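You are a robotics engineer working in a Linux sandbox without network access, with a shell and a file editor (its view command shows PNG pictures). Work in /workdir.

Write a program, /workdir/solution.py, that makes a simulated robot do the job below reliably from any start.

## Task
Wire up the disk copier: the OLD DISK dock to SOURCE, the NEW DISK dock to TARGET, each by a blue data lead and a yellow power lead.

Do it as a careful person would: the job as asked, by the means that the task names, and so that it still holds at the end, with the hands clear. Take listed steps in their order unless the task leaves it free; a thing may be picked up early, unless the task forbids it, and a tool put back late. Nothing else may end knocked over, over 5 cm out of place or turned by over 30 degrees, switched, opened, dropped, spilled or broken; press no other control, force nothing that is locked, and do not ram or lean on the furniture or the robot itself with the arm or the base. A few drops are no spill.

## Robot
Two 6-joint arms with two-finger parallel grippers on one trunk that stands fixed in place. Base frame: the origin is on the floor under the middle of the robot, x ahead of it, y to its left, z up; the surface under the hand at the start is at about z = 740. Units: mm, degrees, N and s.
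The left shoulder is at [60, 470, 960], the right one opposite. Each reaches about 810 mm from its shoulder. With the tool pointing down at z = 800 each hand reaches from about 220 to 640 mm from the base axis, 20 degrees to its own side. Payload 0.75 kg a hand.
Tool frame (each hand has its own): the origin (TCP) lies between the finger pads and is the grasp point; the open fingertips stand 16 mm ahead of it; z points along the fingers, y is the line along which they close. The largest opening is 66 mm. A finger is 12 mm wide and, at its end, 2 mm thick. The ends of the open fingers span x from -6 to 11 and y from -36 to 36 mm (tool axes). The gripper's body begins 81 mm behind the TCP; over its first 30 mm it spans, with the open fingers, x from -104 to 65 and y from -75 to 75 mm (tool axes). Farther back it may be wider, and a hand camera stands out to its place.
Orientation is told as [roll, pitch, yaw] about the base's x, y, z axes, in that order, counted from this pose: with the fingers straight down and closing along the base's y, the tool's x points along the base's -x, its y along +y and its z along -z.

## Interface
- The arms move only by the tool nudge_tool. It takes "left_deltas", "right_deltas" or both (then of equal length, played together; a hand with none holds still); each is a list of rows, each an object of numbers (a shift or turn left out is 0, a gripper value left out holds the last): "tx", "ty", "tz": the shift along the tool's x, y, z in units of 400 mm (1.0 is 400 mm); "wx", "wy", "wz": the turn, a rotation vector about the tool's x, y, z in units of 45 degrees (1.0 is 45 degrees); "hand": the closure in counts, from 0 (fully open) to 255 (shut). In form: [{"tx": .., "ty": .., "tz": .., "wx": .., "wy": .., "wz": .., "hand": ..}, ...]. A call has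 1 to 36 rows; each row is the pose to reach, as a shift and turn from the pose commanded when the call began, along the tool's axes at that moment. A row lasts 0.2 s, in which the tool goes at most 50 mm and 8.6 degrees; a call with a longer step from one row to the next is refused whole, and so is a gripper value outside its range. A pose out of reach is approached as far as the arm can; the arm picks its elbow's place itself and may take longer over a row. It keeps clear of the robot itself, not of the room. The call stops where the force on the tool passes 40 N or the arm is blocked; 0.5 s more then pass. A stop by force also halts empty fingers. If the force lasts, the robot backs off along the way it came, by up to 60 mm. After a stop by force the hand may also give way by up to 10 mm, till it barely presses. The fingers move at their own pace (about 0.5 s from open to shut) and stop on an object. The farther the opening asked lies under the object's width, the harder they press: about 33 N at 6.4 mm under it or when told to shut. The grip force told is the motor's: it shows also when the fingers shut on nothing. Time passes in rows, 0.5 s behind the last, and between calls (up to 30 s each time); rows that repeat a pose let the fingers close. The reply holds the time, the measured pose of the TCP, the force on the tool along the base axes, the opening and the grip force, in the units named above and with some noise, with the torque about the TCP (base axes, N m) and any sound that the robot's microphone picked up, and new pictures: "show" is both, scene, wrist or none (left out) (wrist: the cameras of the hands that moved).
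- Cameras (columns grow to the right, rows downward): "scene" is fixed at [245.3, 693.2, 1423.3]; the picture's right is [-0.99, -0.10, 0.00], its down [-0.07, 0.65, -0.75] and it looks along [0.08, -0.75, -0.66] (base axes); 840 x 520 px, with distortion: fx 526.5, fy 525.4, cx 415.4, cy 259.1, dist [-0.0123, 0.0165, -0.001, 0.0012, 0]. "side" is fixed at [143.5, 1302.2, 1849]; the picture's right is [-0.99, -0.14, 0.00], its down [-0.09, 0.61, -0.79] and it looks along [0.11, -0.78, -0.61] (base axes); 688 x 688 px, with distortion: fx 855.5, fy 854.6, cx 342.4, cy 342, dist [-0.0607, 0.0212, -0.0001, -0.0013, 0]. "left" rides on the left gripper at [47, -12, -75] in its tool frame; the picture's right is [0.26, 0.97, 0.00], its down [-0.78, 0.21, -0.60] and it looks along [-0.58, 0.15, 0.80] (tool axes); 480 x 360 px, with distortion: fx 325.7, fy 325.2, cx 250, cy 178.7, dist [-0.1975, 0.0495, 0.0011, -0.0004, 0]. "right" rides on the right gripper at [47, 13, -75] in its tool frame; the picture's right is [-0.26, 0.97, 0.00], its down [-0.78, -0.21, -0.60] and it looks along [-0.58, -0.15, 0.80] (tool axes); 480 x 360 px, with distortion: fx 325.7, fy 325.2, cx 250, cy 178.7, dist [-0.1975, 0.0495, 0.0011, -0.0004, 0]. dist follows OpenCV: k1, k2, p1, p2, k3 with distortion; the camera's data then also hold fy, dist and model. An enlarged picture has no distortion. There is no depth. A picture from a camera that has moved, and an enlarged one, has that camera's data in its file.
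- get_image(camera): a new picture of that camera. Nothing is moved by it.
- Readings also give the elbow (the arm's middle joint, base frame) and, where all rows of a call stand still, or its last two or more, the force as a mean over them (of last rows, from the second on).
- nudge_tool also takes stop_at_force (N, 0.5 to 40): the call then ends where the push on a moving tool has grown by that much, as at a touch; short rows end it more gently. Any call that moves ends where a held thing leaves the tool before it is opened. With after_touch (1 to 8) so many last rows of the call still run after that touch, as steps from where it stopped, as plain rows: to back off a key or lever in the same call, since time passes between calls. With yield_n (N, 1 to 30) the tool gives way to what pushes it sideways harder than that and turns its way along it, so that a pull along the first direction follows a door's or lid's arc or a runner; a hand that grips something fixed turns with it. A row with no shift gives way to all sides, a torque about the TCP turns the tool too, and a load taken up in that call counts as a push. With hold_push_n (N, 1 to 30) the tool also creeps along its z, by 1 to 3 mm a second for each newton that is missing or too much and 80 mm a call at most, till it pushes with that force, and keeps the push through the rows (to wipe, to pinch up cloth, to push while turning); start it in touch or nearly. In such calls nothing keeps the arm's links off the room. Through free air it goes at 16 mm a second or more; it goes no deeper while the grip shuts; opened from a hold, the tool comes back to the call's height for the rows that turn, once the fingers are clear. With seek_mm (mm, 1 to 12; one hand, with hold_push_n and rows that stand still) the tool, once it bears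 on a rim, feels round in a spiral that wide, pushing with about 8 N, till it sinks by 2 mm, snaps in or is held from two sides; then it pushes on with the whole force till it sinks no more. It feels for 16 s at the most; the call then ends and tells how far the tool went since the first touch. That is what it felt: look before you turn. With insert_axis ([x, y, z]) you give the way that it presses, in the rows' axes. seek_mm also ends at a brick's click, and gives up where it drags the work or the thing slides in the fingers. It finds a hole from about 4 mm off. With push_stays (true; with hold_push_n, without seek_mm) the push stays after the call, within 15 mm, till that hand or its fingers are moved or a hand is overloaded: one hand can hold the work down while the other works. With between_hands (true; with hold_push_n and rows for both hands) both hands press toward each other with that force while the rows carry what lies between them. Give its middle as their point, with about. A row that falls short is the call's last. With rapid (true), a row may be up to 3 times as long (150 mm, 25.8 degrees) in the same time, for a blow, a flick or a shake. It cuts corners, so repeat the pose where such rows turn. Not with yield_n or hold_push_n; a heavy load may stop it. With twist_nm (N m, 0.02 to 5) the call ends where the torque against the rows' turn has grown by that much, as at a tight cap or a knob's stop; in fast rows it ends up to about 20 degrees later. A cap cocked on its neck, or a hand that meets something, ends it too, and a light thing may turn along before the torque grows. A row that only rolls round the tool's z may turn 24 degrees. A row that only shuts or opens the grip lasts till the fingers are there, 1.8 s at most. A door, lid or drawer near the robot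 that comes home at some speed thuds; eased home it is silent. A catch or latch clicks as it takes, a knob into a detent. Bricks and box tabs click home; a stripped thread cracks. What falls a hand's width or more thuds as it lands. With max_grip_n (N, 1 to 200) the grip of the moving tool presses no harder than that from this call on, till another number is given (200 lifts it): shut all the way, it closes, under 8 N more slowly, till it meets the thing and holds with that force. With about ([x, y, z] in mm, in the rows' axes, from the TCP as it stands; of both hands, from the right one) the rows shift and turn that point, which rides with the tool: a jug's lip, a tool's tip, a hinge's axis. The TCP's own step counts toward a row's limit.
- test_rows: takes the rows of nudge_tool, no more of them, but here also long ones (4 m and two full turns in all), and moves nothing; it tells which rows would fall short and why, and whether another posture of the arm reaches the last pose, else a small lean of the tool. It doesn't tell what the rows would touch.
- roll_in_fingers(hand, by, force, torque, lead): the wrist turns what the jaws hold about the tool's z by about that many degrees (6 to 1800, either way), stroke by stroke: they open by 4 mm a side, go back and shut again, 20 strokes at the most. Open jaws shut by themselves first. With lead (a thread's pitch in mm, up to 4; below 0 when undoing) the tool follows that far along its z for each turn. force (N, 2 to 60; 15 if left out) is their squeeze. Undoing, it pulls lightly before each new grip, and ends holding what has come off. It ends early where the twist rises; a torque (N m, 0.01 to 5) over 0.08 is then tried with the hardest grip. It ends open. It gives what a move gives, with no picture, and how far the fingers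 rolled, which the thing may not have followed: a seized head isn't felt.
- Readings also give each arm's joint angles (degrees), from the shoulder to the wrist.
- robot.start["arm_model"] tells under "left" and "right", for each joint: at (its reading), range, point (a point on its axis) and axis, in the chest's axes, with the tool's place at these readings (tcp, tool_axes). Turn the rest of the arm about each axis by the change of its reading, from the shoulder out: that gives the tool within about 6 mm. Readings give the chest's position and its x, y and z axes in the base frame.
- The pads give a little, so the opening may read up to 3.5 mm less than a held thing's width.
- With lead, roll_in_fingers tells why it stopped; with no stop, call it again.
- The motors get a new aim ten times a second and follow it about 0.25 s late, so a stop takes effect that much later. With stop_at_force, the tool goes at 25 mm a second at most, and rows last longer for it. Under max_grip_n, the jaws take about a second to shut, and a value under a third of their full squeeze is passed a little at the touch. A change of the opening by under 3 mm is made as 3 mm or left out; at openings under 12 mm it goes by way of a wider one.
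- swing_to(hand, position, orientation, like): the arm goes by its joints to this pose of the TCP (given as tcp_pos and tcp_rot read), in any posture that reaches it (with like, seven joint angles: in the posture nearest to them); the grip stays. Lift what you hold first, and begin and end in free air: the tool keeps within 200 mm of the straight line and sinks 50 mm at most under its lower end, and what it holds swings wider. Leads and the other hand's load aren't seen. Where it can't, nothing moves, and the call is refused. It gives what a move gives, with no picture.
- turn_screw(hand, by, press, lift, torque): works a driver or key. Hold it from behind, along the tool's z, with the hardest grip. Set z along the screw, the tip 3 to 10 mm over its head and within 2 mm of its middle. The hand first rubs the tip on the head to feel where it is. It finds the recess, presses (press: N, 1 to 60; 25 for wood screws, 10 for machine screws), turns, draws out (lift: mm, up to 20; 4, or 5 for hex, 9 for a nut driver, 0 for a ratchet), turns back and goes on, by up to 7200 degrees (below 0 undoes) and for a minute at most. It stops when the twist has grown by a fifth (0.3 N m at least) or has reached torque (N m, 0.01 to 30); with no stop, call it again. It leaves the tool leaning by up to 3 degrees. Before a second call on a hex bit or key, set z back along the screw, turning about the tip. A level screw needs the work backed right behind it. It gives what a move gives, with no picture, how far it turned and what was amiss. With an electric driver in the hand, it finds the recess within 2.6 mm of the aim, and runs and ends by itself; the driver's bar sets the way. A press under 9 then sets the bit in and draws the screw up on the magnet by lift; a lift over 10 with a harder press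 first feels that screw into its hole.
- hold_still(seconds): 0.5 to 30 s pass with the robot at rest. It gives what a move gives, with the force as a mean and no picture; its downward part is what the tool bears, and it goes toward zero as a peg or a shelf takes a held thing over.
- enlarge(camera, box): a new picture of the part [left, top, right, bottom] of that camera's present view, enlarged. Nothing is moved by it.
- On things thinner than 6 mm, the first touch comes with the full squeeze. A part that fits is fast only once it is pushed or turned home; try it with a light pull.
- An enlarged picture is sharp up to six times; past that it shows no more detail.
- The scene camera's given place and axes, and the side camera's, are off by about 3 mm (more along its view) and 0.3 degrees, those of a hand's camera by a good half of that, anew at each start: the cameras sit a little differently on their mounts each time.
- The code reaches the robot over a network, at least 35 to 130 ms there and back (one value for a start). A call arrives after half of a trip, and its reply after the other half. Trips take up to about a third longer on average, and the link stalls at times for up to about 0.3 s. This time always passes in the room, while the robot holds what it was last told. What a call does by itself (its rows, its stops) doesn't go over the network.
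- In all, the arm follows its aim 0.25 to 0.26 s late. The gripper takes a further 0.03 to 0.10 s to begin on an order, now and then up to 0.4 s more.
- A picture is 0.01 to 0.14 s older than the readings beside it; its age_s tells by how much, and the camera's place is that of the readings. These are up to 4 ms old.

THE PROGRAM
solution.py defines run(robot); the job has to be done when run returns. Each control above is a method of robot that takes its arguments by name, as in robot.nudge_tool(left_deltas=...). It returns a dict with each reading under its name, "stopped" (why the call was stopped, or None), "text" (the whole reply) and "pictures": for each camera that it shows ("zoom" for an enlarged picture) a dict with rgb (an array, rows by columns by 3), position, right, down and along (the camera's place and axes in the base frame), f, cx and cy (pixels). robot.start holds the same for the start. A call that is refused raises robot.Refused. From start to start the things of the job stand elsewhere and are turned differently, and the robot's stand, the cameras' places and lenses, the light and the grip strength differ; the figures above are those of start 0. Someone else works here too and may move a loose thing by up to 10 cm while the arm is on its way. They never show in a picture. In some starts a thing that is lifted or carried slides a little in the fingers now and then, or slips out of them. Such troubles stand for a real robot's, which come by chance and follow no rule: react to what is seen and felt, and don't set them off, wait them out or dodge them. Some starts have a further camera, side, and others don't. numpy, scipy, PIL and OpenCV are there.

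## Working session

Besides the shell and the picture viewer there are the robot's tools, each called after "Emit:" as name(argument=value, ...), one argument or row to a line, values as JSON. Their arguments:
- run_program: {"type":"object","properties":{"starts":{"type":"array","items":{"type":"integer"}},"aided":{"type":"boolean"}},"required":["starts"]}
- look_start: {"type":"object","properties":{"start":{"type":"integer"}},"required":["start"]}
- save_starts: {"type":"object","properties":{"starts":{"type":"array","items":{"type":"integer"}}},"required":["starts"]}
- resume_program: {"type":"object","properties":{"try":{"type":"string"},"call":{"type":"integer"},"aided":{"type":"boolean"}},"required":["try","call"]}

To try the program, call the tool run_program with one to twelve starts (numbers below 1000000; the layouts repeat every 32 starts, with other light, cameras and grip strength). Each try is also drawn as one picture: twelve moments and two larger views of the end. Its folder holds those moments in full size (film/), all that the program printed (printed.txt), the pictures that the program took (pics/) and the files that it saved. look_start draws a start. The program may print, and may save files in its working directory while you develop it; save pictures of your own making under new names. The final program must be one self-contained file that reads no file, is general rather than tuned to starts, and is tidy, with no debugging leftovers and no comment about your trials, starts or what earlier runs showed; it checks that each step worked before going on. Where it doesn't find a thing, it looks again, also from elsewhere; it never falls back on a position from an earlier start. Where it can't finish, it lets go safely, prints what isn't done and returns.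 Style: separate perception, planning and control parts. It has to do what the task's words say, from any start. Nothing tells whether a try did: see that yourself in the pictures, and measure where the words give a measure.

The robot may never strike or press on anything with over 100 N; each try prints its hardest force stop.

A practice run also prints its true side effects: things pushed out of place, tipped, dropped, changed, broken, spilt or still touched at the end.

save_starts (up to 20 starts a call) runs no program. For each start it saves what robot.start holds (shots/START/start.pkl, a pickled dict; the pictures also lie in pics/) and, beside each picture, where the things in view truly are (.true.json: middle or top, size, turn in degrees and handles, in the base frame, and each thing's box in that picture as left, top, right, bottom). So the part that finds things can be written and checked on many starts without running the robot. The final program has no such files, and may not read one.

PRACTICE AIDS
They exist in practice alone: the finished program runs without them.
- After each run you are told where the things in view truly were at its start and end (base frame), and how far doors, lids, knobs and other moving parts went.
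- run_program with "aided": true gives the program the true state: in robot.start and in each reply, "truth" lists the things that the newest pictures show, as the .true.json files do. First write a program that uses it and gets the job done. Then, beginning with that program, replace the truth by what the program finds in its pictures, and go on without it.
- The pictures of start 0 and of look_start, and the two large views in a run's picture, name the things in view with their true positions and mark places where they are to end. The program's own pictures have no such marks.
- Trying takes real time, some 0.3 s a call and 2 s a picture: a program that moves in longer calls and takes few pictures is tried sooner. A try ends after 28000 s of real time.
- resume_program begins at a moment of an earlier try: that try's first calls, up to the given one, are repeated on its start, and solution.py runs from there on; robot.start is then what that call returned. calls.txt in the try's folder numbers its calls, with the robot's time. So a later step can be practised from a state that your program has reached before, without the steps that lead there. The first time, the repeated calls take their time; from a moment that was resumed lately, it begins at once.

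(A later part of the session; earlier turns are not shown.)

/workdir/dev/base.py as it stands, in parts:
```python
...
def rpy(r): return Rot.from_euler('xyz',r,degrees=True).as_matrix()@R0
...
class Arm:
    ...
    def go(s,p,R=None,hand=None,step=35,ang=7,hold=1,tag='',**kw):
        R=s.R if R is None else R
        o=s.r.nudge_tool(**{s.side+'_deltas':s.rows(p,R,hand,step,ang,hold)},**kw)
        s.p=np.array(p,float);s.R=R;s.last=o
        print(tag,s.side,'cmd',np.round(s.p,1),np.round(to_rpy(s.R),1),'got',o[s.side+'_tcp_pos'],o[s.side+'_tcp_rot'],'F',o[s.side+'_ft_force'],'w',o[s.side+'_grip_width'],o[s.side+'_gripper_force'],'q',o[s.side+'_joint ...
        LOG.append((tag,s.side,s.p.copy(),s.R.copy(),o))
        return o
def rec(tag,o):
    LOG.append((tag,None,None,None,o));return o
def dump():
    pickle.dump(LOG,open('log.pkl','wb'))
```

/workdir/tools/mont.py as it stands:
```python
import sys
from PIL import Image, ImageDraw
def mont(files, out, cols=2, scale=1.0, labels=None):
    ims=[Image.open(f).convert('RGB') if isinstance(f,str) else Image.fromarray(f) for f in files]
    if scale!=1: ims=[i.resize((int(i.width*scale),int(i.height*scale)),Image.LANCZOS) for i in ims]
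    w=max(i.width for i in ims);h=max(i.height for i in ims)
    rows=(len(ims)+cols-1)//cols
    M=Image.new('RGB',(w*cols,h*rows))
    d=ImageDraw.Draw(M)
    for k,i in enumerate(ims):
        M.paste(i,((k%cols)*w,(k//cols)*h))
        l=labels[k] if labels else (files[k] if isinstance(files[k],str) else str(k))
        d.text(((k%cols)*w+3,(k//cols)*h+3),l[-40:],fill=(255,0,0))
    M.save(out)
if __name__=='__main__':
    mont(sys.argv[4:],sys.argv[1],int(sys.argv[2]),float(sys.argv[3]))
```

Emit:
run_program(
  starts=[2,4,6],
  aided=true,
)

```text
start 2: the program ran to its end; ended at 0 s after 3 calls; force stops 0; side effects: none; picture: runs/004_start2/film.png
truly, at the start (base frame, mm): blue data lead middle [264.0, 202.0, 744.0]; blue data plug middle [375.0, 251.0, 745.0], turned -93.0 degrees; blue data plug middle [363.0, 134.0, 745.0], turned -97.0 degrees; blue data lead middle [299.0, 8.0, 743.0]; blue data plug middle [394.0, 82.0, 745.0], turned -82.0 degrees; blue data plug middle [411.0, -37.0, 745.0], turned -82.0 degrees; yellow power lead middle [289.0, 320.0, 743.0]; yellow power plug middle [371.0, 408.0, 745.0], turned -73.0 degrees; yellow power plug middle [406.0, 293.0, 745.0], turned -74.0 degrees; yellow power lead middle [284.0, -106.0, 744.0]; yellow power plug middle [334.0, 4.0, 746.0], turned -55.0 degrees; yellow power plug middle [405.0, -94.0, 745.0], turned -55.0 degrees
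truly, at the end (base frame, mm): blue data lead middle [264.0, 202.0, 744.0]; blue data plug middle [375.0, 251.0, 745.0], turned -93.0 degrees; blue data plug middle [363.0, 134.0, 745.0], turned -97.0 degrees; blue data lead middle [299.0, 8.0, 743.0]; blue data plug middle [394.0, 82.0, 745.0], turned -82.0 degrees; blue data plug middle [411.0, -37.0, 745.0], turned -82.0 degrees; yellow power lead middle [289.0, 320.0, 743.0]; yellow power plug middle [371.0, 408.0, 745.0], turned -73.0 degrees; yellow power plug middle [406.0, 293.0, 745.0], turned -74.0 degrees; yellow power lead middle [284.0, -106.0, 744.0]; yellow power plug middle [334.0, 4.0, 746.0], turned -55.0 degrees; yellow power plug middle [405.0, -94.0, 745.0], turned -55.0 degrees

start 4: the program ran to its end; ended at 0 s after 3 calls; force stops 0; side effects: none; picture: runs/004_start4/film.png
truly, at the start (base frame, mm): blue data lead middle [342.0, -59.0, 743.0]; blue data plug middle [421.0, 33.0, 745.0], turned -70.0 degrees; blue data plug middle [461.0, -79.0, 745.0], turned -70.0 degrees; blue data lead middle [317.0, 91.0, 745.0]; blue data plug middle [433.0, 90.0, 745.0], turned -124.0 degrees; blue data plug middle [379.0, -18.0, 745.0], turned -120.0 degrees; yellow power lead middle [336.0, 160.0, 743.0]; yellow power plug middle [399.0, 263.0, 745.0], turned -61.0 degrees; yellow power plug middle [458.0, 158.0, 745.0], turned -61.0 degrees; yellow power lead middle [283.0, -175.0, 743.0]; yellow power plug middle [375.0, -96.0, 746.0], turned -79.0 degrees; yellow power plug middle [397.0, -214.0, 745.0], turned -79.0 degrees
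truly, at the end (base frame, mm): blue data lead middle [342.0, -59.0, 743.0]; blue data plug middle [421.0, 33.0, 745.0], turned -70.0 degrees; blue data plug middle [461.0, -79.0, 745.0], turned -70.0 degrees; blue data lead middle [317.0, 91.0, 745.0]; blue data plug middle [433.0, 90.0, 745.0], turned -124.0 degrees; blue data plug middle [379.0, -18.0, 745.0], turned -120.0 degrees; yellow power lead middle [336.0, 160.0, 743.0]; yellow power plug middle [399.0, 263.0, 745.0], turned -61.0 degrees; yellow power plug middle [458.0, 158.0, 745.0], turned -61.0 degrees; yellow power lead middle [283.0, -175.0, 743.0]; yellow power plug middle [375.0, -96.0, 746.0], turned -79.0 degrees; yellow power plug middle [397.0, -214.0, 745.0], turned -79.0 degrees

start 6: the program ran to its end; ended at 0 s after 3 calls; force stops 0; side effects: none; picture: runs/004_start6/film.png
truly, at the start (base frame, mm): blue data lead middle [321.0, 103.0, 743.0]; blue data plug middle [441.0, 123.0, 745.0], turned -109.0 degrees; blue data plug middle [397.0, 10.0, 745.0], turned -111.0 degrees; blue data lead middle [346.0, -96.0, 743.0]; blue data plug middle [451.0, -36.0, 745.0], turned -90.0 degrees; blue data plug middle [451.0, -156.0, 745.0], turned -90.0 degrees; yellow power lead middle [335.0, 153.0, 744.0]; yellow power plug middle [449.0, 188.0, 745.0], turned -102.0 degrees; yellow power plug middle [426.0, 71.0, 745.0], turned -104.0 degrees; yellow power lead middle [291.0, -269.0, 743.0]; yellow power plug middle [382.0, -189.0, 745.0], turned -78.0 degrees; yellow power plug middle [406.0, -306.0, 745.0], turned -78.0 degrees
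truly, at the end (base frame, mm): blue data lead middle [321.0, 103.0, 743.0]; blue data plug middle [441.0, 123.0, 745.0], turned -109.0 degrees; blue data plug middle [397.0, 10.0, 745.0], turned -111.0 degrees; blue data lead middle [346.0, -96.0, 743.0]; blue data plug middle [451.0, -36.0, 745.0], turned -90.0 degrees; blue data plug middle [451.0, -156.0, 745.0], turned -90.0 degrees; yellow power lead middle [335.0, 153.0, 744.0]; yellow power plug middle [449.0, 188.0, 745.0], turned -102.0 degrees; yellow power plug middle [426.0, 71.0, 745.0], turned -104.0 degrees; yellow power lead middle [291.0, -269.0, 743.0]; yellow power plug middle [382.0, -189.0, 745.0], turned -78.0 degrees; yellow power plug middle [406.0, -306.0, 745.0], turned -78.0 degrees
```

```bash
cd /workdir; python3 tools/mont.py view/a.png 3 0.7 $(ls runs/004_start{2,6}/pics/*zoom.png); cat runs/004_start6/pics/002_zoom.json
```

```text
{"position": [-179.3, -492.2, 1401.6], "right": [0.7131, -0.701, 0.0], "down": [-0.43, -0.4374, -0.7898], "along": [0.5537, 0.5633, -0.6133], "f": 2719.3, "cx": -72.8, "cy": 317.2, "age_s": 0.039}
```

View /workdir/view/a.png

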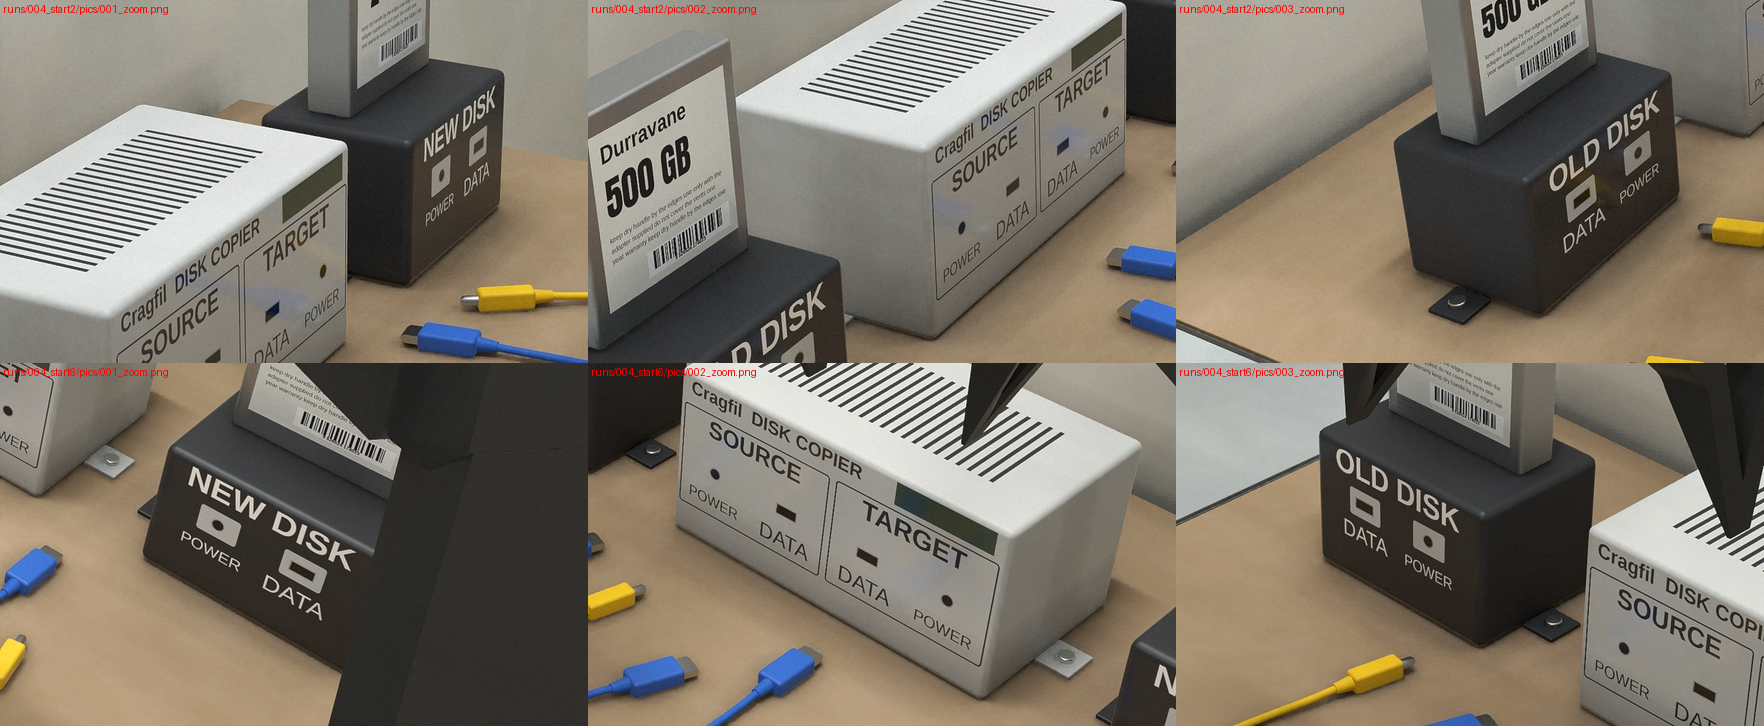

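```bash
cd /workdir; cat > tools/geo.py <<'EOF'
import numpy as np, cv2, json, pickle
from PIL import Image
def load(f):
    p=json.load(open(f.replace('.png','.json')))
    p={k:(np.array(v) if isinstance(v,list) else v) for k,v in p.items()}
    p['rgb']=np.array(Image.open(f).convert('RGB'));return p
def KR(p):
    K=np.array([[p['f'],0,p['cx']],[0,p.get('fy',p['f']),p['cy']],[0,0,1.]])
    R=np.array([p['right'],p['down'],p['along']]).T
    u,s,v=np.linalg.svd(R)
    return K,np.array(p.get('dist',np.zeros(5)),float),u@v,np.array(p['position'],float)
def proj(p,X):
    K,d,R,t=KR(p);X=np.asarray(X,float)
    c=(X.reshape(-1,3)-t)@R
    x=c[:,0]/c[:,2];y=c[:,1]/c[:,2];r=x*x+y*y;k=1+d[0]*r+d[1]*r*r
    u=x*k+2*d[2]*x*y+d[3]*(r+2*x*x);v=y*k+d[2]*(r+2*y*y)+2*d[3]*x*y
    return np.stack([K[0,0]*u+K[0,2],K[1,1]*v+K[1,2]],-1).reshape(X.shape[:-1]+(2,))
def ray(p,uv):
    K,d,R,t=KR(p)
    n=cv2.undistortPointsIter(np.array(uv,float).reshape(-1,1,2),K,d,None,None,(3,30,1e-9)).reshape(-1,2)
    return np.c_[n,np.ones(len(n))]@R.T
def hit(p,uv,z=740):
    r=ray(p,uv);t=p['position'];return t+r*((z-t[2])/r[:,2])[:,None]
def rect(p,o,u,v,U,V,s):
    a,b=np.meshgrid(np.arange(U[0],U[1],1/s),np.arange(V[1],V[0],-1/s))
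    X=o+a[...,None]*u+b[...,None]*v
    m=proj(p,X).astype(np.float32)
    return cv2.remap(p['rgb'],m[...,0],m[...,1],cv2.INTER_CUBIC)
EOF
python3 - <<'EOF'
import sys;sys.path.insert(0,'tools')
from geo import *
from mont import mont
out=[]
def face(f,a,b,U):
    p=load(f);A,B=hit(p,[a,b]);print(A,B,np.linalg.norm(A-B))
    u=(B-A)/np.linalg.norm(B-A)
    im=rect(p,(A+B)/2,u,np.array([0,0,1.]),(-U,U),(-5,100),4).copy()
    for x in range(-U,U,10): cv2.line(im,((x+U)*4,0),((x+U)*4,12 if x%50 else 30),(255,0,0))
    for y in range(0,100,10): cv2.line(im,(0,(100-y)*4),(12 if y%50 else 30,(100-y)*4),(255,0,0))
    out.append(im)
face('runs/004_start6/pics/002_zoom.png',(128,237),(562,480),110)
face('runs/004_start2/pics/002_zoom.png',(494,484),(768,247),110)
face('runs/004_start6/pics/003_zoom.png',(211,283),(432,405),110)
face('runs/004_start2/pics/003_zoom.png',(519,451),(718,279),110)
mont(out,'view/a.png',2)
EOF
```

```text
[514.80391587  95.79830984 740.        ] [ 516.14981804 -118.2179138   740.        ] 214.0204556446872
[466.73687188 185.43823193 740.        ] [464.17787374 -30.07222762 740.        ] 215.52565194894936
[517.05408941 297.48362708 740.        ] [518.46829311 174.66391999 740.        ] 122.82784872447615
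[469.17156692 387.25521549 740.        ] [467.61957825 260.70258936 740.        ] 126.56214223488583
```

View /workdir/view/a.png

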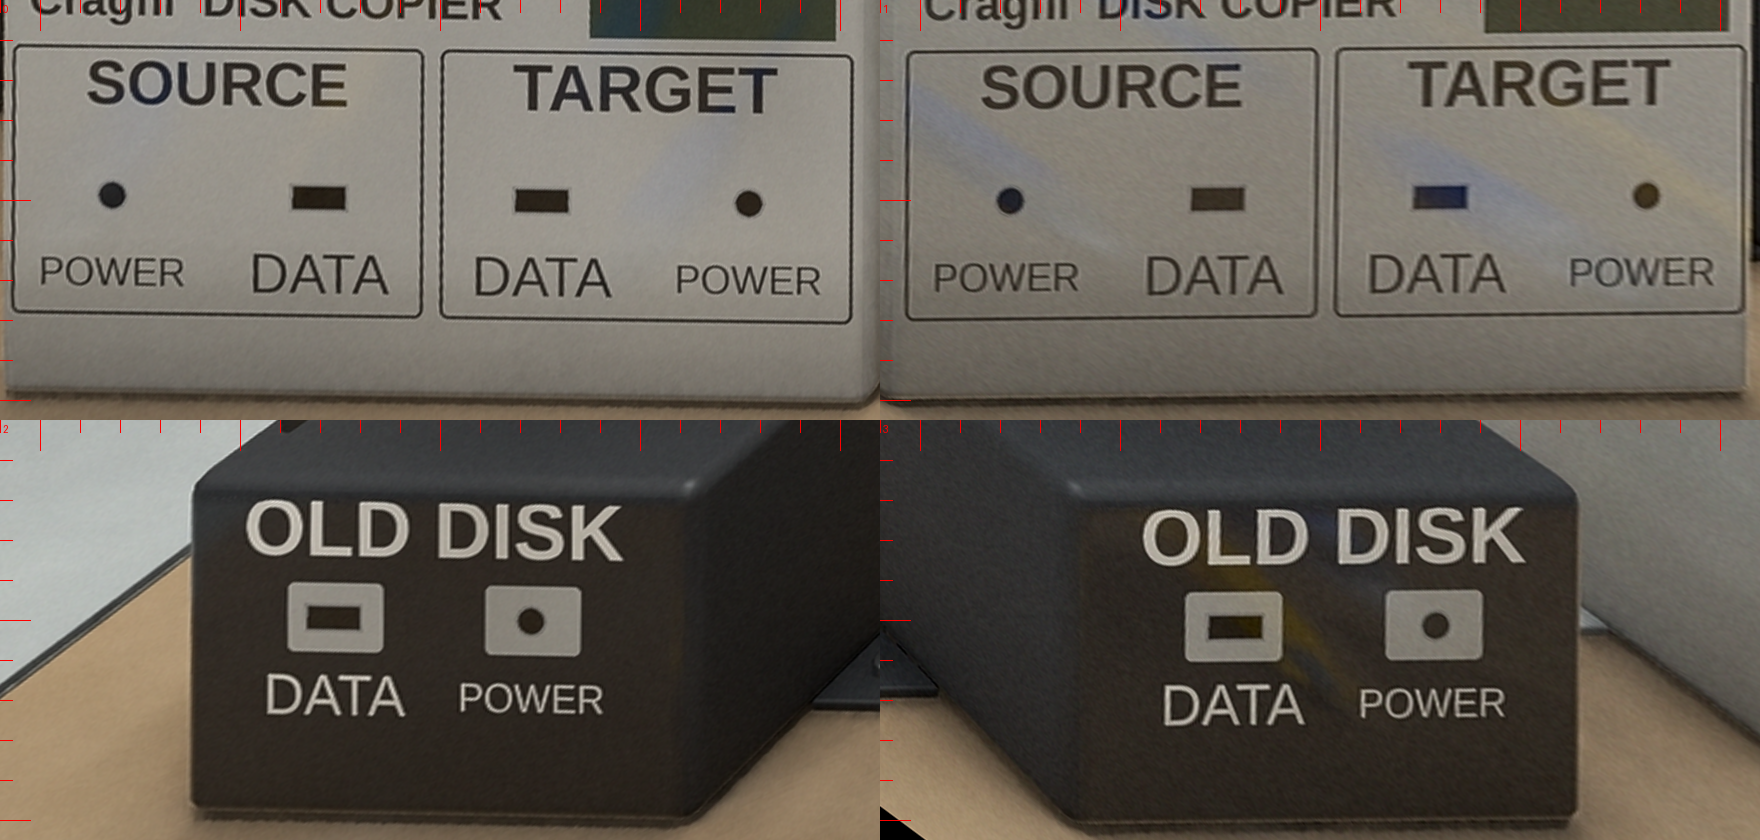

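```bash
cd /workdir
cat > dev/e3.py <<'EOF'
def run(robot):
    rec('start',robot.start)
    L=Arm(robot,'left');R=Arm(robot,'right')
    rng=np.random.default_rng(0)
    for A,B,sg in ((L,R,1),(R,L,-1)):
        B.go([330,-330*sg,1000],rpy([0,-10,0]),tag='park')
        A.go([380,50*sg,900],rpy([0,-20,0]),show='wrist',tag='l')
        for y0 in (45,225):
            for k in range(9):
                yaw=rng.uniform(-25,25);r=rng.uniform(70,160);pit=rng.uniform(15,38)
                p=[515-r*np.cos(np.radians(yaw)),y0*sg-r*np.sin(np.radians(yaw))+rng.uniform(-15,15),rng.uniform(790,850)]
                A.go(p,rpy([rng.uniform(-5,5),-pit,yaw]),show='wrist',tag='rand',hold=2)
            if y0==45:
                p=np.array([440,45*sg,800.]);Rr=rpy([0,-25,0])
                A.go(p,Rr,show='wrist',tag='ctr',hold=2)
                for ax in range(3):
                    for d in (4,8,12,8,4,0,-4,-8,0):
                        q=p.copy();q[ax]+=d
                        A.go(q,Rr,show='wrist' if sg==1 else 'none',tag='step%d'%ax,hold=1)
        A.go([380,230*sg,900],rpy([0,-20,0]),show='wrist',tag='l')
    dump()
EOF
sed -i 's/^        print(tag,s.side/        if VERB: print(tag,s.side/; s/^LOG=\[\]/LOG=[];VERB=False/' dev/base.py
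cat dev/base.py dev/e3.py > solution.py
```

```text
(no output)
```

Emit:
run_program(
  starts=[0,6],
)

```text
start 0: the program ran to its end; ended at 134 s after 98 calls; force stops 0; side effects: none; picture: runs/005_start0/film.png
truly, at the start (base frame, mm): blue data lead middle [314.0, -1.0, 744.0]; blue data plug middle [433.0, 28.0, 745.0], turned -108.0 degrees; blue data plug middle [395.0, -88.0, 745.0], turned -103.0 degrees; blue data lead middle [310.0, -107.0, 743.0]; blue data plug middle [405.0, -36.0, 745.0], turned -92.0 degrees; blue data plug middle [422.0, -165.0, 745.0], turned -87.0 degrees; yellow power lead middle [345.0, 232.0, 743.0]; yellow power plug middle [414.0, 332.0, 745.0], turned -64.0 degrees; yellow power plug middle [466.0, 224.0, 745.0], turned -64.0 degrees; yellow power lead middle [248.0, -289.0, 742.0]; yellow power plug middle [331.0, -200.0, 745.0], turned -73.0 degrees; yellow power plug middle [366.0, -315.0, 745.0], turned -73.0 degrees
truly, at the end (base frame, mm): blue data lead middle [314.0, -1.0, 744.0]; blue data plug middle [433.0, 28.0, 745.0], turned -108.0 degrees; blue data plug middle [395.0, -88.0, 745.0], turned -103.0 degrees; blue data lead middle [310.0, -107.0, 743.0]; blue data plug middle [405.0, -36.0, 745.0], turned -92.0 degrees; blue data plug middle [422.0, -165.0, 745.0], turned -87.0 degrees; yellow power lead middle [345.0, 232.0, 743.0]; yellow power plug middle [414.0, 332.0, 745.0], turned -64.0 degrees; yellow power plug middle [466.0, 224.0, 745.0], turned -64.0 degrees; yellow power lead middle [248.0, -289.0, 742.0]; yellow power plug middle [331.0, -200.0, 745.0], turned -73.0 degrees; yellow power plug middle [366.0, -315.0, 745.0], turned -73.0 degrees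; cover screw middle [370.0, 515.0, 752.0], turned -90.0 degrees; cover screw middle [370.0, 545.0, 752.0], turned -90.0 degrees; vented base cover middle [210.0, 525.0, 747.0], turned -90.0 degrees; blue screw stand middle [370.0, 560.0, 745.0], turned -90.0 degrees

start 6: the program ran to its end; ended at 129 s after 98 calls; force stops 0; side effects: none; picture: runs/005_start6/film.png
truly, at the start (base frame, mm): blue data lead middle [321.0, 103.0, 743.0]; blue data plug middle [441.0, 123.0, 745.0], turned -109.0 degrees; blue data plug middle [397.0, 10.0, 745.0], turned -111.0 degrees; blue data lead middle [346.0, -96.0, 743.0]; blue data plug middle [451.0, -36.0, 745.0], turned -90.0 degrees; blue data plug middle [451.0, -156.0, 745.0], turned -90.0 degrees; yellow power lead middle [335.0, 153.0, 744.0]; yellow power plug middle [449.0, 188.0, 745.0], turned -102.0 degrees; yellow power plug middle [426.0, 71.0, 745.0], turned -104.0 degrees; yellow power lead middle [291.0, -269.0, 743.0]; yellow power plug middle [382.0, -189.0, 745.0], turned -78.0 degrees; yellow power plug middle [406.0, -306.0, 745.0], turned -78.0 degrees
truly, at the end (base frame, mm): blue data lead middle [321.0, 103.0, 743.0]; blue data plug middle [441.0, 123.0, 745.0], turned -109.0 degrees; blue data plug middle [397.0, 10.0, 745.0], turned -111.0 degrees; blue data lead middle [346.0, -96.0, 743.0]; blue data plug middle [451.0, -36.0, 745.0], turned -90.0 degrees; blue data plug middle [451.0, -156.0, 745.0], turned -90.0 degrees; yellow power lead middle [335.0, 153.0, 744.0]; yellow power plug middle [449.0, 188.0, 745.0], turned -102.0 degrees; yellow power plug middle [426.0, 71.0, 745.0], turned -104.0 degrees; yellow power lead middle [291.0,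 -269.0, 743.0]; yellow power plug middle [382.0, -189.0, 745.0], turned -78.0 degrees; yellow power plug middle [406.0, -306.0, 745.0], turned -78.0 degrees; cover screw middle [370.0, 515.0, 752.0], turned -90.0 degrees; cover screw middle [370.0, 545.0, 752.0], turned -90.0 degrees; blue screw stand middle [370.0, 560.0, 745.0], turned -90.0 degrees; vented base cover middle [210.0, 525.0, 747.0], turned -90.0 degrees
```

```bash
cd /workdir; cat > tools/kin.py <<'EOF'
import numpy as np
from scipy.spatial.transform import Rotation as Rot
R0=np.diag([-1.,1,-1])
def rpy(r): return Rot.from_euler('xyz',r,degrees=True).as_matrix()@R0
def to_rpy(R): return Rot.from_matrix(R@R0).as_euler('xyz',degrees=True)
def rv(w): return Rot.from_rotvec(w).as_matrix()
IDX=[0,1,3,4,5,6]
class Kin:
    def __init__(s,start,side):
        m=start['arm_model'][side];c=np.array([0,0,960.])
        s.at=np.radians(m['at'])[IDX];s.pt=np.array(m['point'])[IDX]+c
        s.ax=np.array(m['axis'])[IDX];s.ax/=np.linalg.norm(s.ax,axis=1)[:,None]
        s.tcp=np.array(m['tcp'])+c;u,_,v=np.linalg.svd(np.array(m['tool_axes']).T);s.R=u@v
    def chain(s,q):
        R=np.eye(3);t=np.zeros(3);P=[];A=[];Rs=[]
        for i in range(6):
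            P.append(R@s.pt[i]+t);A.append(R@s.ax[i])
            Q=rv(s.ax[i]*(q[i]-s.at[i]));t=t+R@(s.pt[i]-Q@s.pt[i]);R=R@Q;Rs.append(R)
        return R@s.tcp+t,R@s.R,np.array(P),np.array(A)
    def fk(s,q):
        p,R,P,A=s.chain(q);return p,R,np.r_[np.cross(A,p-P).T,A.T]
    def ik(s,p,R,q):
        q=np.array(q,float)
        for _ in range(30):
            a,B,J=s.fk(q);e=np.r_[p-a,Rot.from_matrix(R@B.T).as_rotvec()]
            d=np.linalg.solve(J,e);q+=d*min(1,.3/max(1e-9,np.abs(d).max()))
            if np.abs(d).max()<1e-7:break
        return q
def qread(o,side): return np.radians(o[side+'_joint angles'])[IDX]
EOF
python3 - <<'EOF'
import sys,pickle;sys.path.insert(0,'tools')
from kin import *
np.set_printoptions(precision=2,suppress=True,linewidth=200)
for run in ('005_start0','005_start6'):
  L=pickle.load(open(f'runs/{run}/log.pkl','rb'));st=L[0][4]
  for side in ('left','right'):
    K=Kin(st,side);D=[];T=[];E=[]
    for tag,s,p,R,o in L[1:]:
        if s!=side: continue
        q=qread(o,side);a,B,J=K.fk(q)
        pr=np.array(o[side+'_tcp_pos']);Rr=rpy(o[side+'_tcp_rot'])
        q2=K.ik(pr,Rr,q);qc=K.ik(p,R,q)
        tau=J[:3].T@np.array(o[side+'_ft_force'])/1000+J[3:].T@np.array(o[side+'_moment'])
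        D.append(np.degrees(qc-q2));T.append(tau);E.append(np.r_[a-pr,np.degrees(q2-q)])
        if side=='left' and run[-1]=='0': print(tag,pr-p,'dq',D[-1],'tau',tau)
    D=np.array(D);T=np.array(T);E=np.array(E)
    print(side,'fk err',E.std(0),E.mean(0))
    print('dq range',D.min(0),D.max(0))
    for j in range(6):
        c=np.polyfit(D[:,j],T[:,j],1);print(j,c[0]*57.3,c[1],np.corrcoef(D[:,j],T[:,j])[0,1])
EOF
```

```text
l [1.2 0.  7. ] dq [ 0.12  0.58  0.37 -0.12 -0.47  0.26] tau [ 0.21 -0.94 -0.49 -0.02  0.05 -0.06]
rand [-2.69 -0.45  3.9 ] dq [-0.33  0.52 -0.28  0.23 -0.36  0.2 ] tau [-0.48  0.85  2.   -0.    1.53 -0.07]
rand [ 1.67  1.45 -6.65] dq [ 0.26 -1.02  0.61 -0.32 -0.39  0.55] tau [ 0.56  0.52 -1.14 -0.07 -0.94 -0.04]
rand [-1.1  -1.56  0.71] dq [-0.13 -0.23  0.66 -0.26 -0.48  0.26] tau [-0.22  0.25  1.49  0.27  1.4   0.01]
rand [-1.2  -0.12 -9.14] dq [-0.07 -1.24  0.54 -0.19 -0.21 -0.09] tau [ 0.08  0.28 -1.38 -0.06 -1.09  0.05]
rand [ 3.1  -1.42  5.67] dq [ 0.22  0.23  0.76 -0.28 -0.39  0.49] tau [-0.51 -0.74 -0.32 -0.2   0.11  0.01]
rand [-2.01 -0.35  1.78] dq [-0.23  0.34 -0.3   0.13 -0.07 -0.25] tau [-0.14  0.18  1.2   0.04  0.85  0.01]
rand [ 1.54  0.51 -6.69] dq [ 0.1  -1.12  0.62  0.12 -0.28  0.12] tau [ 0.15  0.26 -1.15 -0.23 -0.74  0.01]
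rand [-1.13  0.95  2.47] dq [-0.08  0.62 -0.72  0.24  0.25 -0.43] tau [-0.19  0.52  1.62  0.16  0.97 -0.04]
rand [-0.31 -0.45 -5.39] dq [-0.16 -0.84  0.29  0.56 -0.16 -0.47] tau [-0.18  0.56 -0.91 -0.16 -0.4  -0.05]
ctr [-2.8 -0.7  1.5] dq [-0.32  0.47 -0.66  0.31  0.27 -0.2 ] tau [-0.31  0.63  1.78  0.15  1.06 -0.04]
step0 [-2.4 -0.6  2.1] dq [-0.29  0.48 -0.55  0.28  0.13 -0.65] tau [-0.53  0.17  1.42  0.09  1.    0.  ]
step0 [-2.7 -0.8  2.4] dq [-0.33  0.49 -0.52  0.29  0.03 -0.77] tau [-0.23  0.48  1.49  0.17  0.92  0.04]
step0 [-1.9 -0.4  1.7] dq [-0.2   0.41 -0.47  0.13  0.12 -0.46] tau [-0.42  0.24  1.39  0.09  0.96 -0.  ]
step0 [ 2.1 -0.2  1.2] dq [ 0.17 -0.06  0.34 -0.07 -0.04  0.12] tau [ 0.25 -0.18 -0.47  0.01 -0.25 -0.  ]
step0 [ 2.4  2.1 -3.2] dq [ 0.29 -0.49  0.31  0.06 -0.12 -0.02] tau [ 0.06  0.07 -0.86 -0.12 -0.61 -0.03]
step0 [ 2.2  1.9 -6.2] dq [ 0.29 -0.93  0.58 -0.06 -0.19  0.09] tau [-0.42  0.13 -0.91 -0.18 -0.69  0.04]
step0 [ 2.3  2.7 -9.1] dq [ 0.33 -1.34  0.8  -0.1  -0.38  0.46] tau [-0.13  0.08 -1.58 -0.25 -1.13 -0.03]
step0 [ 1.2  2.2 -9.9] dq [ 0.23 -1.4   0.77 -0.18 -0.37  0.39] tau [ 0.32  0.59 -1.16 -0.08 -1.04 -0.04]
step0 [-3.5  0.3 -6. ] dq [-0.3  -0.57 -0.07  0.03 -0.19 -0.15] tau [0.31 0.85 0.82 0.22 0.27 0.03]
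step1 [-1.  -2.  -6.3] dq [-0.22 -1.12  0.94 -0.08 -0.41 -0.03] tau [-0.06 -0.22 -1.38 -0.16 -0.86  0.06]
step1 [-2.  -1.3 -9.4] dq [-0.25 -1.43  0.94 -0.22 -0.5   0.04] tau [ 0.72 -0.08 -1.56  0.   -1.13  0.05]
step1 [-1.4 -1.1 -9.7] dq [-0.18 -1.49  0.98 -0.23 -0.45  0.09] tau [ 0.29  0.12 -1.44 -0.06 -1.04  0.05]
step1 [-1.1  3.4 -8.7] dq [ 0.1  -0.87 -0.03 -0.03 -0.19  0.07] tau [ 0.    1.12  1.    0.2   0.27 -0.  ]
step1 [ 1.5  3.7 -3. ] dq [ 0.3  -0.26 -0.08  0.08 -0.19 -0.08] tau [-0.22  0.48  1.28  0.14  0.76  0.02]
step1 [1.6 2.7 2.1] dq [ 0.23  0.33 -0.23  0.16 -0.22 -0.22] tau [ 0.17 -0.32  1.11  0.19  0.89  0.04]
step1 [1.8 2.4 1.7] dq [ 0.25  0.28 -0.21  0.13 -0.09 -0.2 ] tau [-0.4   0.68  1.65  0.11  0.97 -0.01]
step1 [2.  2.7 2. ] dq [ 0.27  0.31 -0.22  0.13 -0.14 -0.25] tau [-0.33  0.33  1.47  0.14  0.95  0.03]
step1 [-1.3 -1.6 -5.4] dq [-0.2  -0.96  0.85 -0.24 -0.5   0.12] tau [ 0.04 -0.12 -1.1  -0.08 -0.74  0.04]
step2 [-1.6 -0.7 -9.6] dq [-0.21 -1.34  0.67  0.07 -0.22 -0.11] tau [ 0.83  0.29 -1.01  0.12 -0.93  0.07]
step2 [ -1.3  -0.7 -10. ] dq [-0.18 -1.39  0.69  0.07 -0.16 -0.27] tau [ 0.54  0.47 -1.17  0.03 -1.1   0.05]
step2 [-1.7 -0.2 -9.9] dq [-0.17 -1.3   0.56 -0.01 -0.21 -0.13] tau [ 0.84  0.28 -1.09  0.06 -1.01  0.01]
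step2 [-1.5 -0.7 -5.7] dq [-0.19 -0.91  0.67 -0.12 -0.54  0.09] tau [ 0.17  0.45 -0.5   0.   -0.52 -0.01]
step2 [-0.5 -1.9 -1.4] dq [-0.17 -0.47  0.65 -0.1  -0.38  0.34] tau [ 0.11 -0.61 -1.35 -0.22 -0.75 -0.05]
step2 [ 0.2 -2.8  3.1] dq [-0.15 -0.01  0.67 -0.19 -0.44  0.4 ] tau [ 0.21 -0.78 -0.83 -0.06 -0.32 -0.01]
step2 [ 0.8 -3.7  6.6] dq [-0.15  0.32  0.71 -0.2  -0.46  0.44] tau [ 0.03 -1.57 -1.03 -0.2  -0.19 -0.03]
step2 [ 0.8 -3.6  6.7] dq [-0.14  0.36  0.66 -0.2  -0.45  0.45] tau [ 0.18 -0.87 -0.64 -0.11 -0.15 -0.03]
step2 [ 0.  -1.9 -2. ] dq [-0.15 -0.48  0.48  0.15 -0.03 -0.23] tau [ 0.64 -0.53 -1.07  0.02 -0.69  0.06]
rand [-2.23 -0.69 -4.64] dq [-0.03 -0.59 -0.03 -1.41  0.28  1.21] tau [ 0.27  0.46 -0.85  0.04 -0.45  0.04]
rand [-1.44  1.58  1.58] dq [ 0.12  0.58 -0.65 -0.12  0.32 -0.16] tau [-0.45  0.06  1.22 -0.06  0.68 -0.03]
rand [ 3.1   0.01 -1.25] dq [ 0.57 -0.49  0.53 -0.94  0.25  1.01] tau [ 0.24 -0.05 -1.29 -0.14 -0.59 -0.03]
rand [1.3  1.63 2.99] dq [ 0.4   0.64 -0.25 -0.12  0.2   0.25] tau [-0.53 -0.04  1.13  0.07  0.62 -0.03]
rand [1.56 1.91 2.54] dq [ 0.33  0.37 -0.03 -0.17 -0.14  0.52] tau [-0.52 -0.27  0.88 -0.02  0.69 -0.08]
rand [ 1.23 -2.79 -1.3 ] dq [-0.16 -0.55  0.72 -0.84 -0.13  0.82] tau [ 0.25  0.03 -1.22 -0.18 -0.39 -0.01]
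rand [1.41 0.84 2.63] dq [ 0.27  0.34  0.06 -0.17 -0.12  0.15] tau [-0.25  0.21  1.35  0.05  0.8  -0.01]
rand [ 0.99 -3.31 -0.6 ] dq [-0.08 -0.42  0.42  2.32  0.22 -2.47] tau [ 0.53  0.24 -0.61 -0.1  -0.07 -0.04]
rand [1.14 2.1  4.03] dq [ 0.32  0.75 -0.31 -0.1  -0.06  0.24] tau [-0.48 -0.22  1.17  0.01  0.78 -0.01]
l [-0.1 -3.2 -2.6] dq [-0.23 -0.71  0.5  -0.37 -0.06  0.1 ] tau [-0.03  0.55 -0.61 -0.   -0.54  0.07]
park [-2.8  0.1 -6.1] dq [-0.02 -0.26 -0.86 -0.37  0.42 -0.27] tau [ 0.2   0.88  0.49  0.16 -0.25  0.02]
left fk err [0.25 0.25 0.3  0.03 0.03 0.05 0.06 0.06 0.08] [ 0.06 -0.02  0.08  0.    0.01 -0.    0.01  0.02 -0.  ]
dq range [-0.33 -1.49 -0.86 -1.41 -0.54 -2.47] [0.57 0.75 0.98 2.32 0.42 1.21]
0 -22.17133813557394 0.023341612857046595 -0.24611810874260806
1 -10.428572269163084 0.05881455403065602 -0.24652239342479723
2 -111.69467195895363 0.4082430178329876 -0.850383677360903
3 1.4171932592955456 -0.003001213185869469 0.08746655975995617
4 62.03266580704323 0.1273942769277012 0.34282900222572066
5 -0.40131587920870987 0.0006206142774607293 -0.09600659900577038
right fk err [0.25 0.27 0.3  0.03 0.03 0.06 0.11 0.06 0.11] [ 0.07 -0.04  0.06  0.01  0.    0.01 -0.01 -0.01  0.01]
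dq range [-0.56 -1.46 -0.53 -0.74 -0.69 -0.94] [0.43 0.8  1.09 0.69 0.28 1.01]
0 -27.257019386335138 -0.008986120784264135 -0.26682783230697804
1 -3.6721885950194375 0.20576392457726828 -0.07876924786774306
2 -129.0014189505365 0.9603051824571704 -0.8170697545048135
3 4.447898196326597 0.023352801492413693 0.15101515727482548
4 18.79293333013354 0.2034266881499731 0.07899613114371434
5 -3.9734286641494094 0.00441798417868366 -0.7109793354800883
left fk err [0.3  0.3  0.37 0.04 0.04 0.06 0.06 0.06 0.07] [ 0.07 -0.02  0.12  0.    0.    0.02 -0.   -0.02  0.  ]
dq range [-0.48 -1.57 -0.87 -0.8  -0.81 -0.83] [0.46 0.82 1.02 0.15 0.44 0.79]
0 -29.245130172119964 -0.01113080852239166 -0.2933330950835993
1 -10.091806954606337 0.10207421931160146 -0.25355334821038467
2 -112.72816102833895 0.5133839858853747 -0.8185931716808585
3 18.511272421958964 0.0535539274198217 0.5330086631883427
4 60.26998658795492 0.224697879045015 0.3415081358562905
5 -3.7208587193956695 0.003948709323370683 -0.6749644760601251
right fk err [0.3  0.25 0.3  0.04 0.04 0.05 0.07 0.06 0.08] [-0.02 -0.08 -0.02 -0.    0.   -0.01  0.02 -0.01 -0.02]
dq range [-0.58 -1.6  -0.87 -2.18 -1.06 -0.67] [0.34 0.59 1.11 0.2  0.26 2.12]
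0 -29.109410490352868 0.005564395247511102 -0.2965911885479813
1 -13.164929414104442 0.1125571003474963 -0.31315338626561856
2 -105.63014685769963 0.6521042287225564 -0.7073674679767417
3 4.37443819448347 0.05088322739338375 0.28190462791827925
4 -2.320510046383399 0.03243836625325757 -0.012820163480174248
5 -1.5826110255117556 0.007176110458921773 -0.3774165089275856
```

```bash
cd /workdir; fc-list 2>/dev/null | grep -i -E "liberation|arimo|dejavu" | head -3; python3 - <<'EOF'
import sys;sys.path.insert(0,'tools')
from geo import *
from mont import mont
import glob
fs=sorted(glob.glob('runs/005_start0/pics/*_left.png'))+sorted(glob.glob('runs/005_start0/pics/*_right.png'))
print(len(fs))
sel=[fs[i] for i in (2,4,7,11,40,43,46,52,55,62,64,67)]
mont(sel,'view/a.png',4,0.8)
EOF
```

```text
71
```

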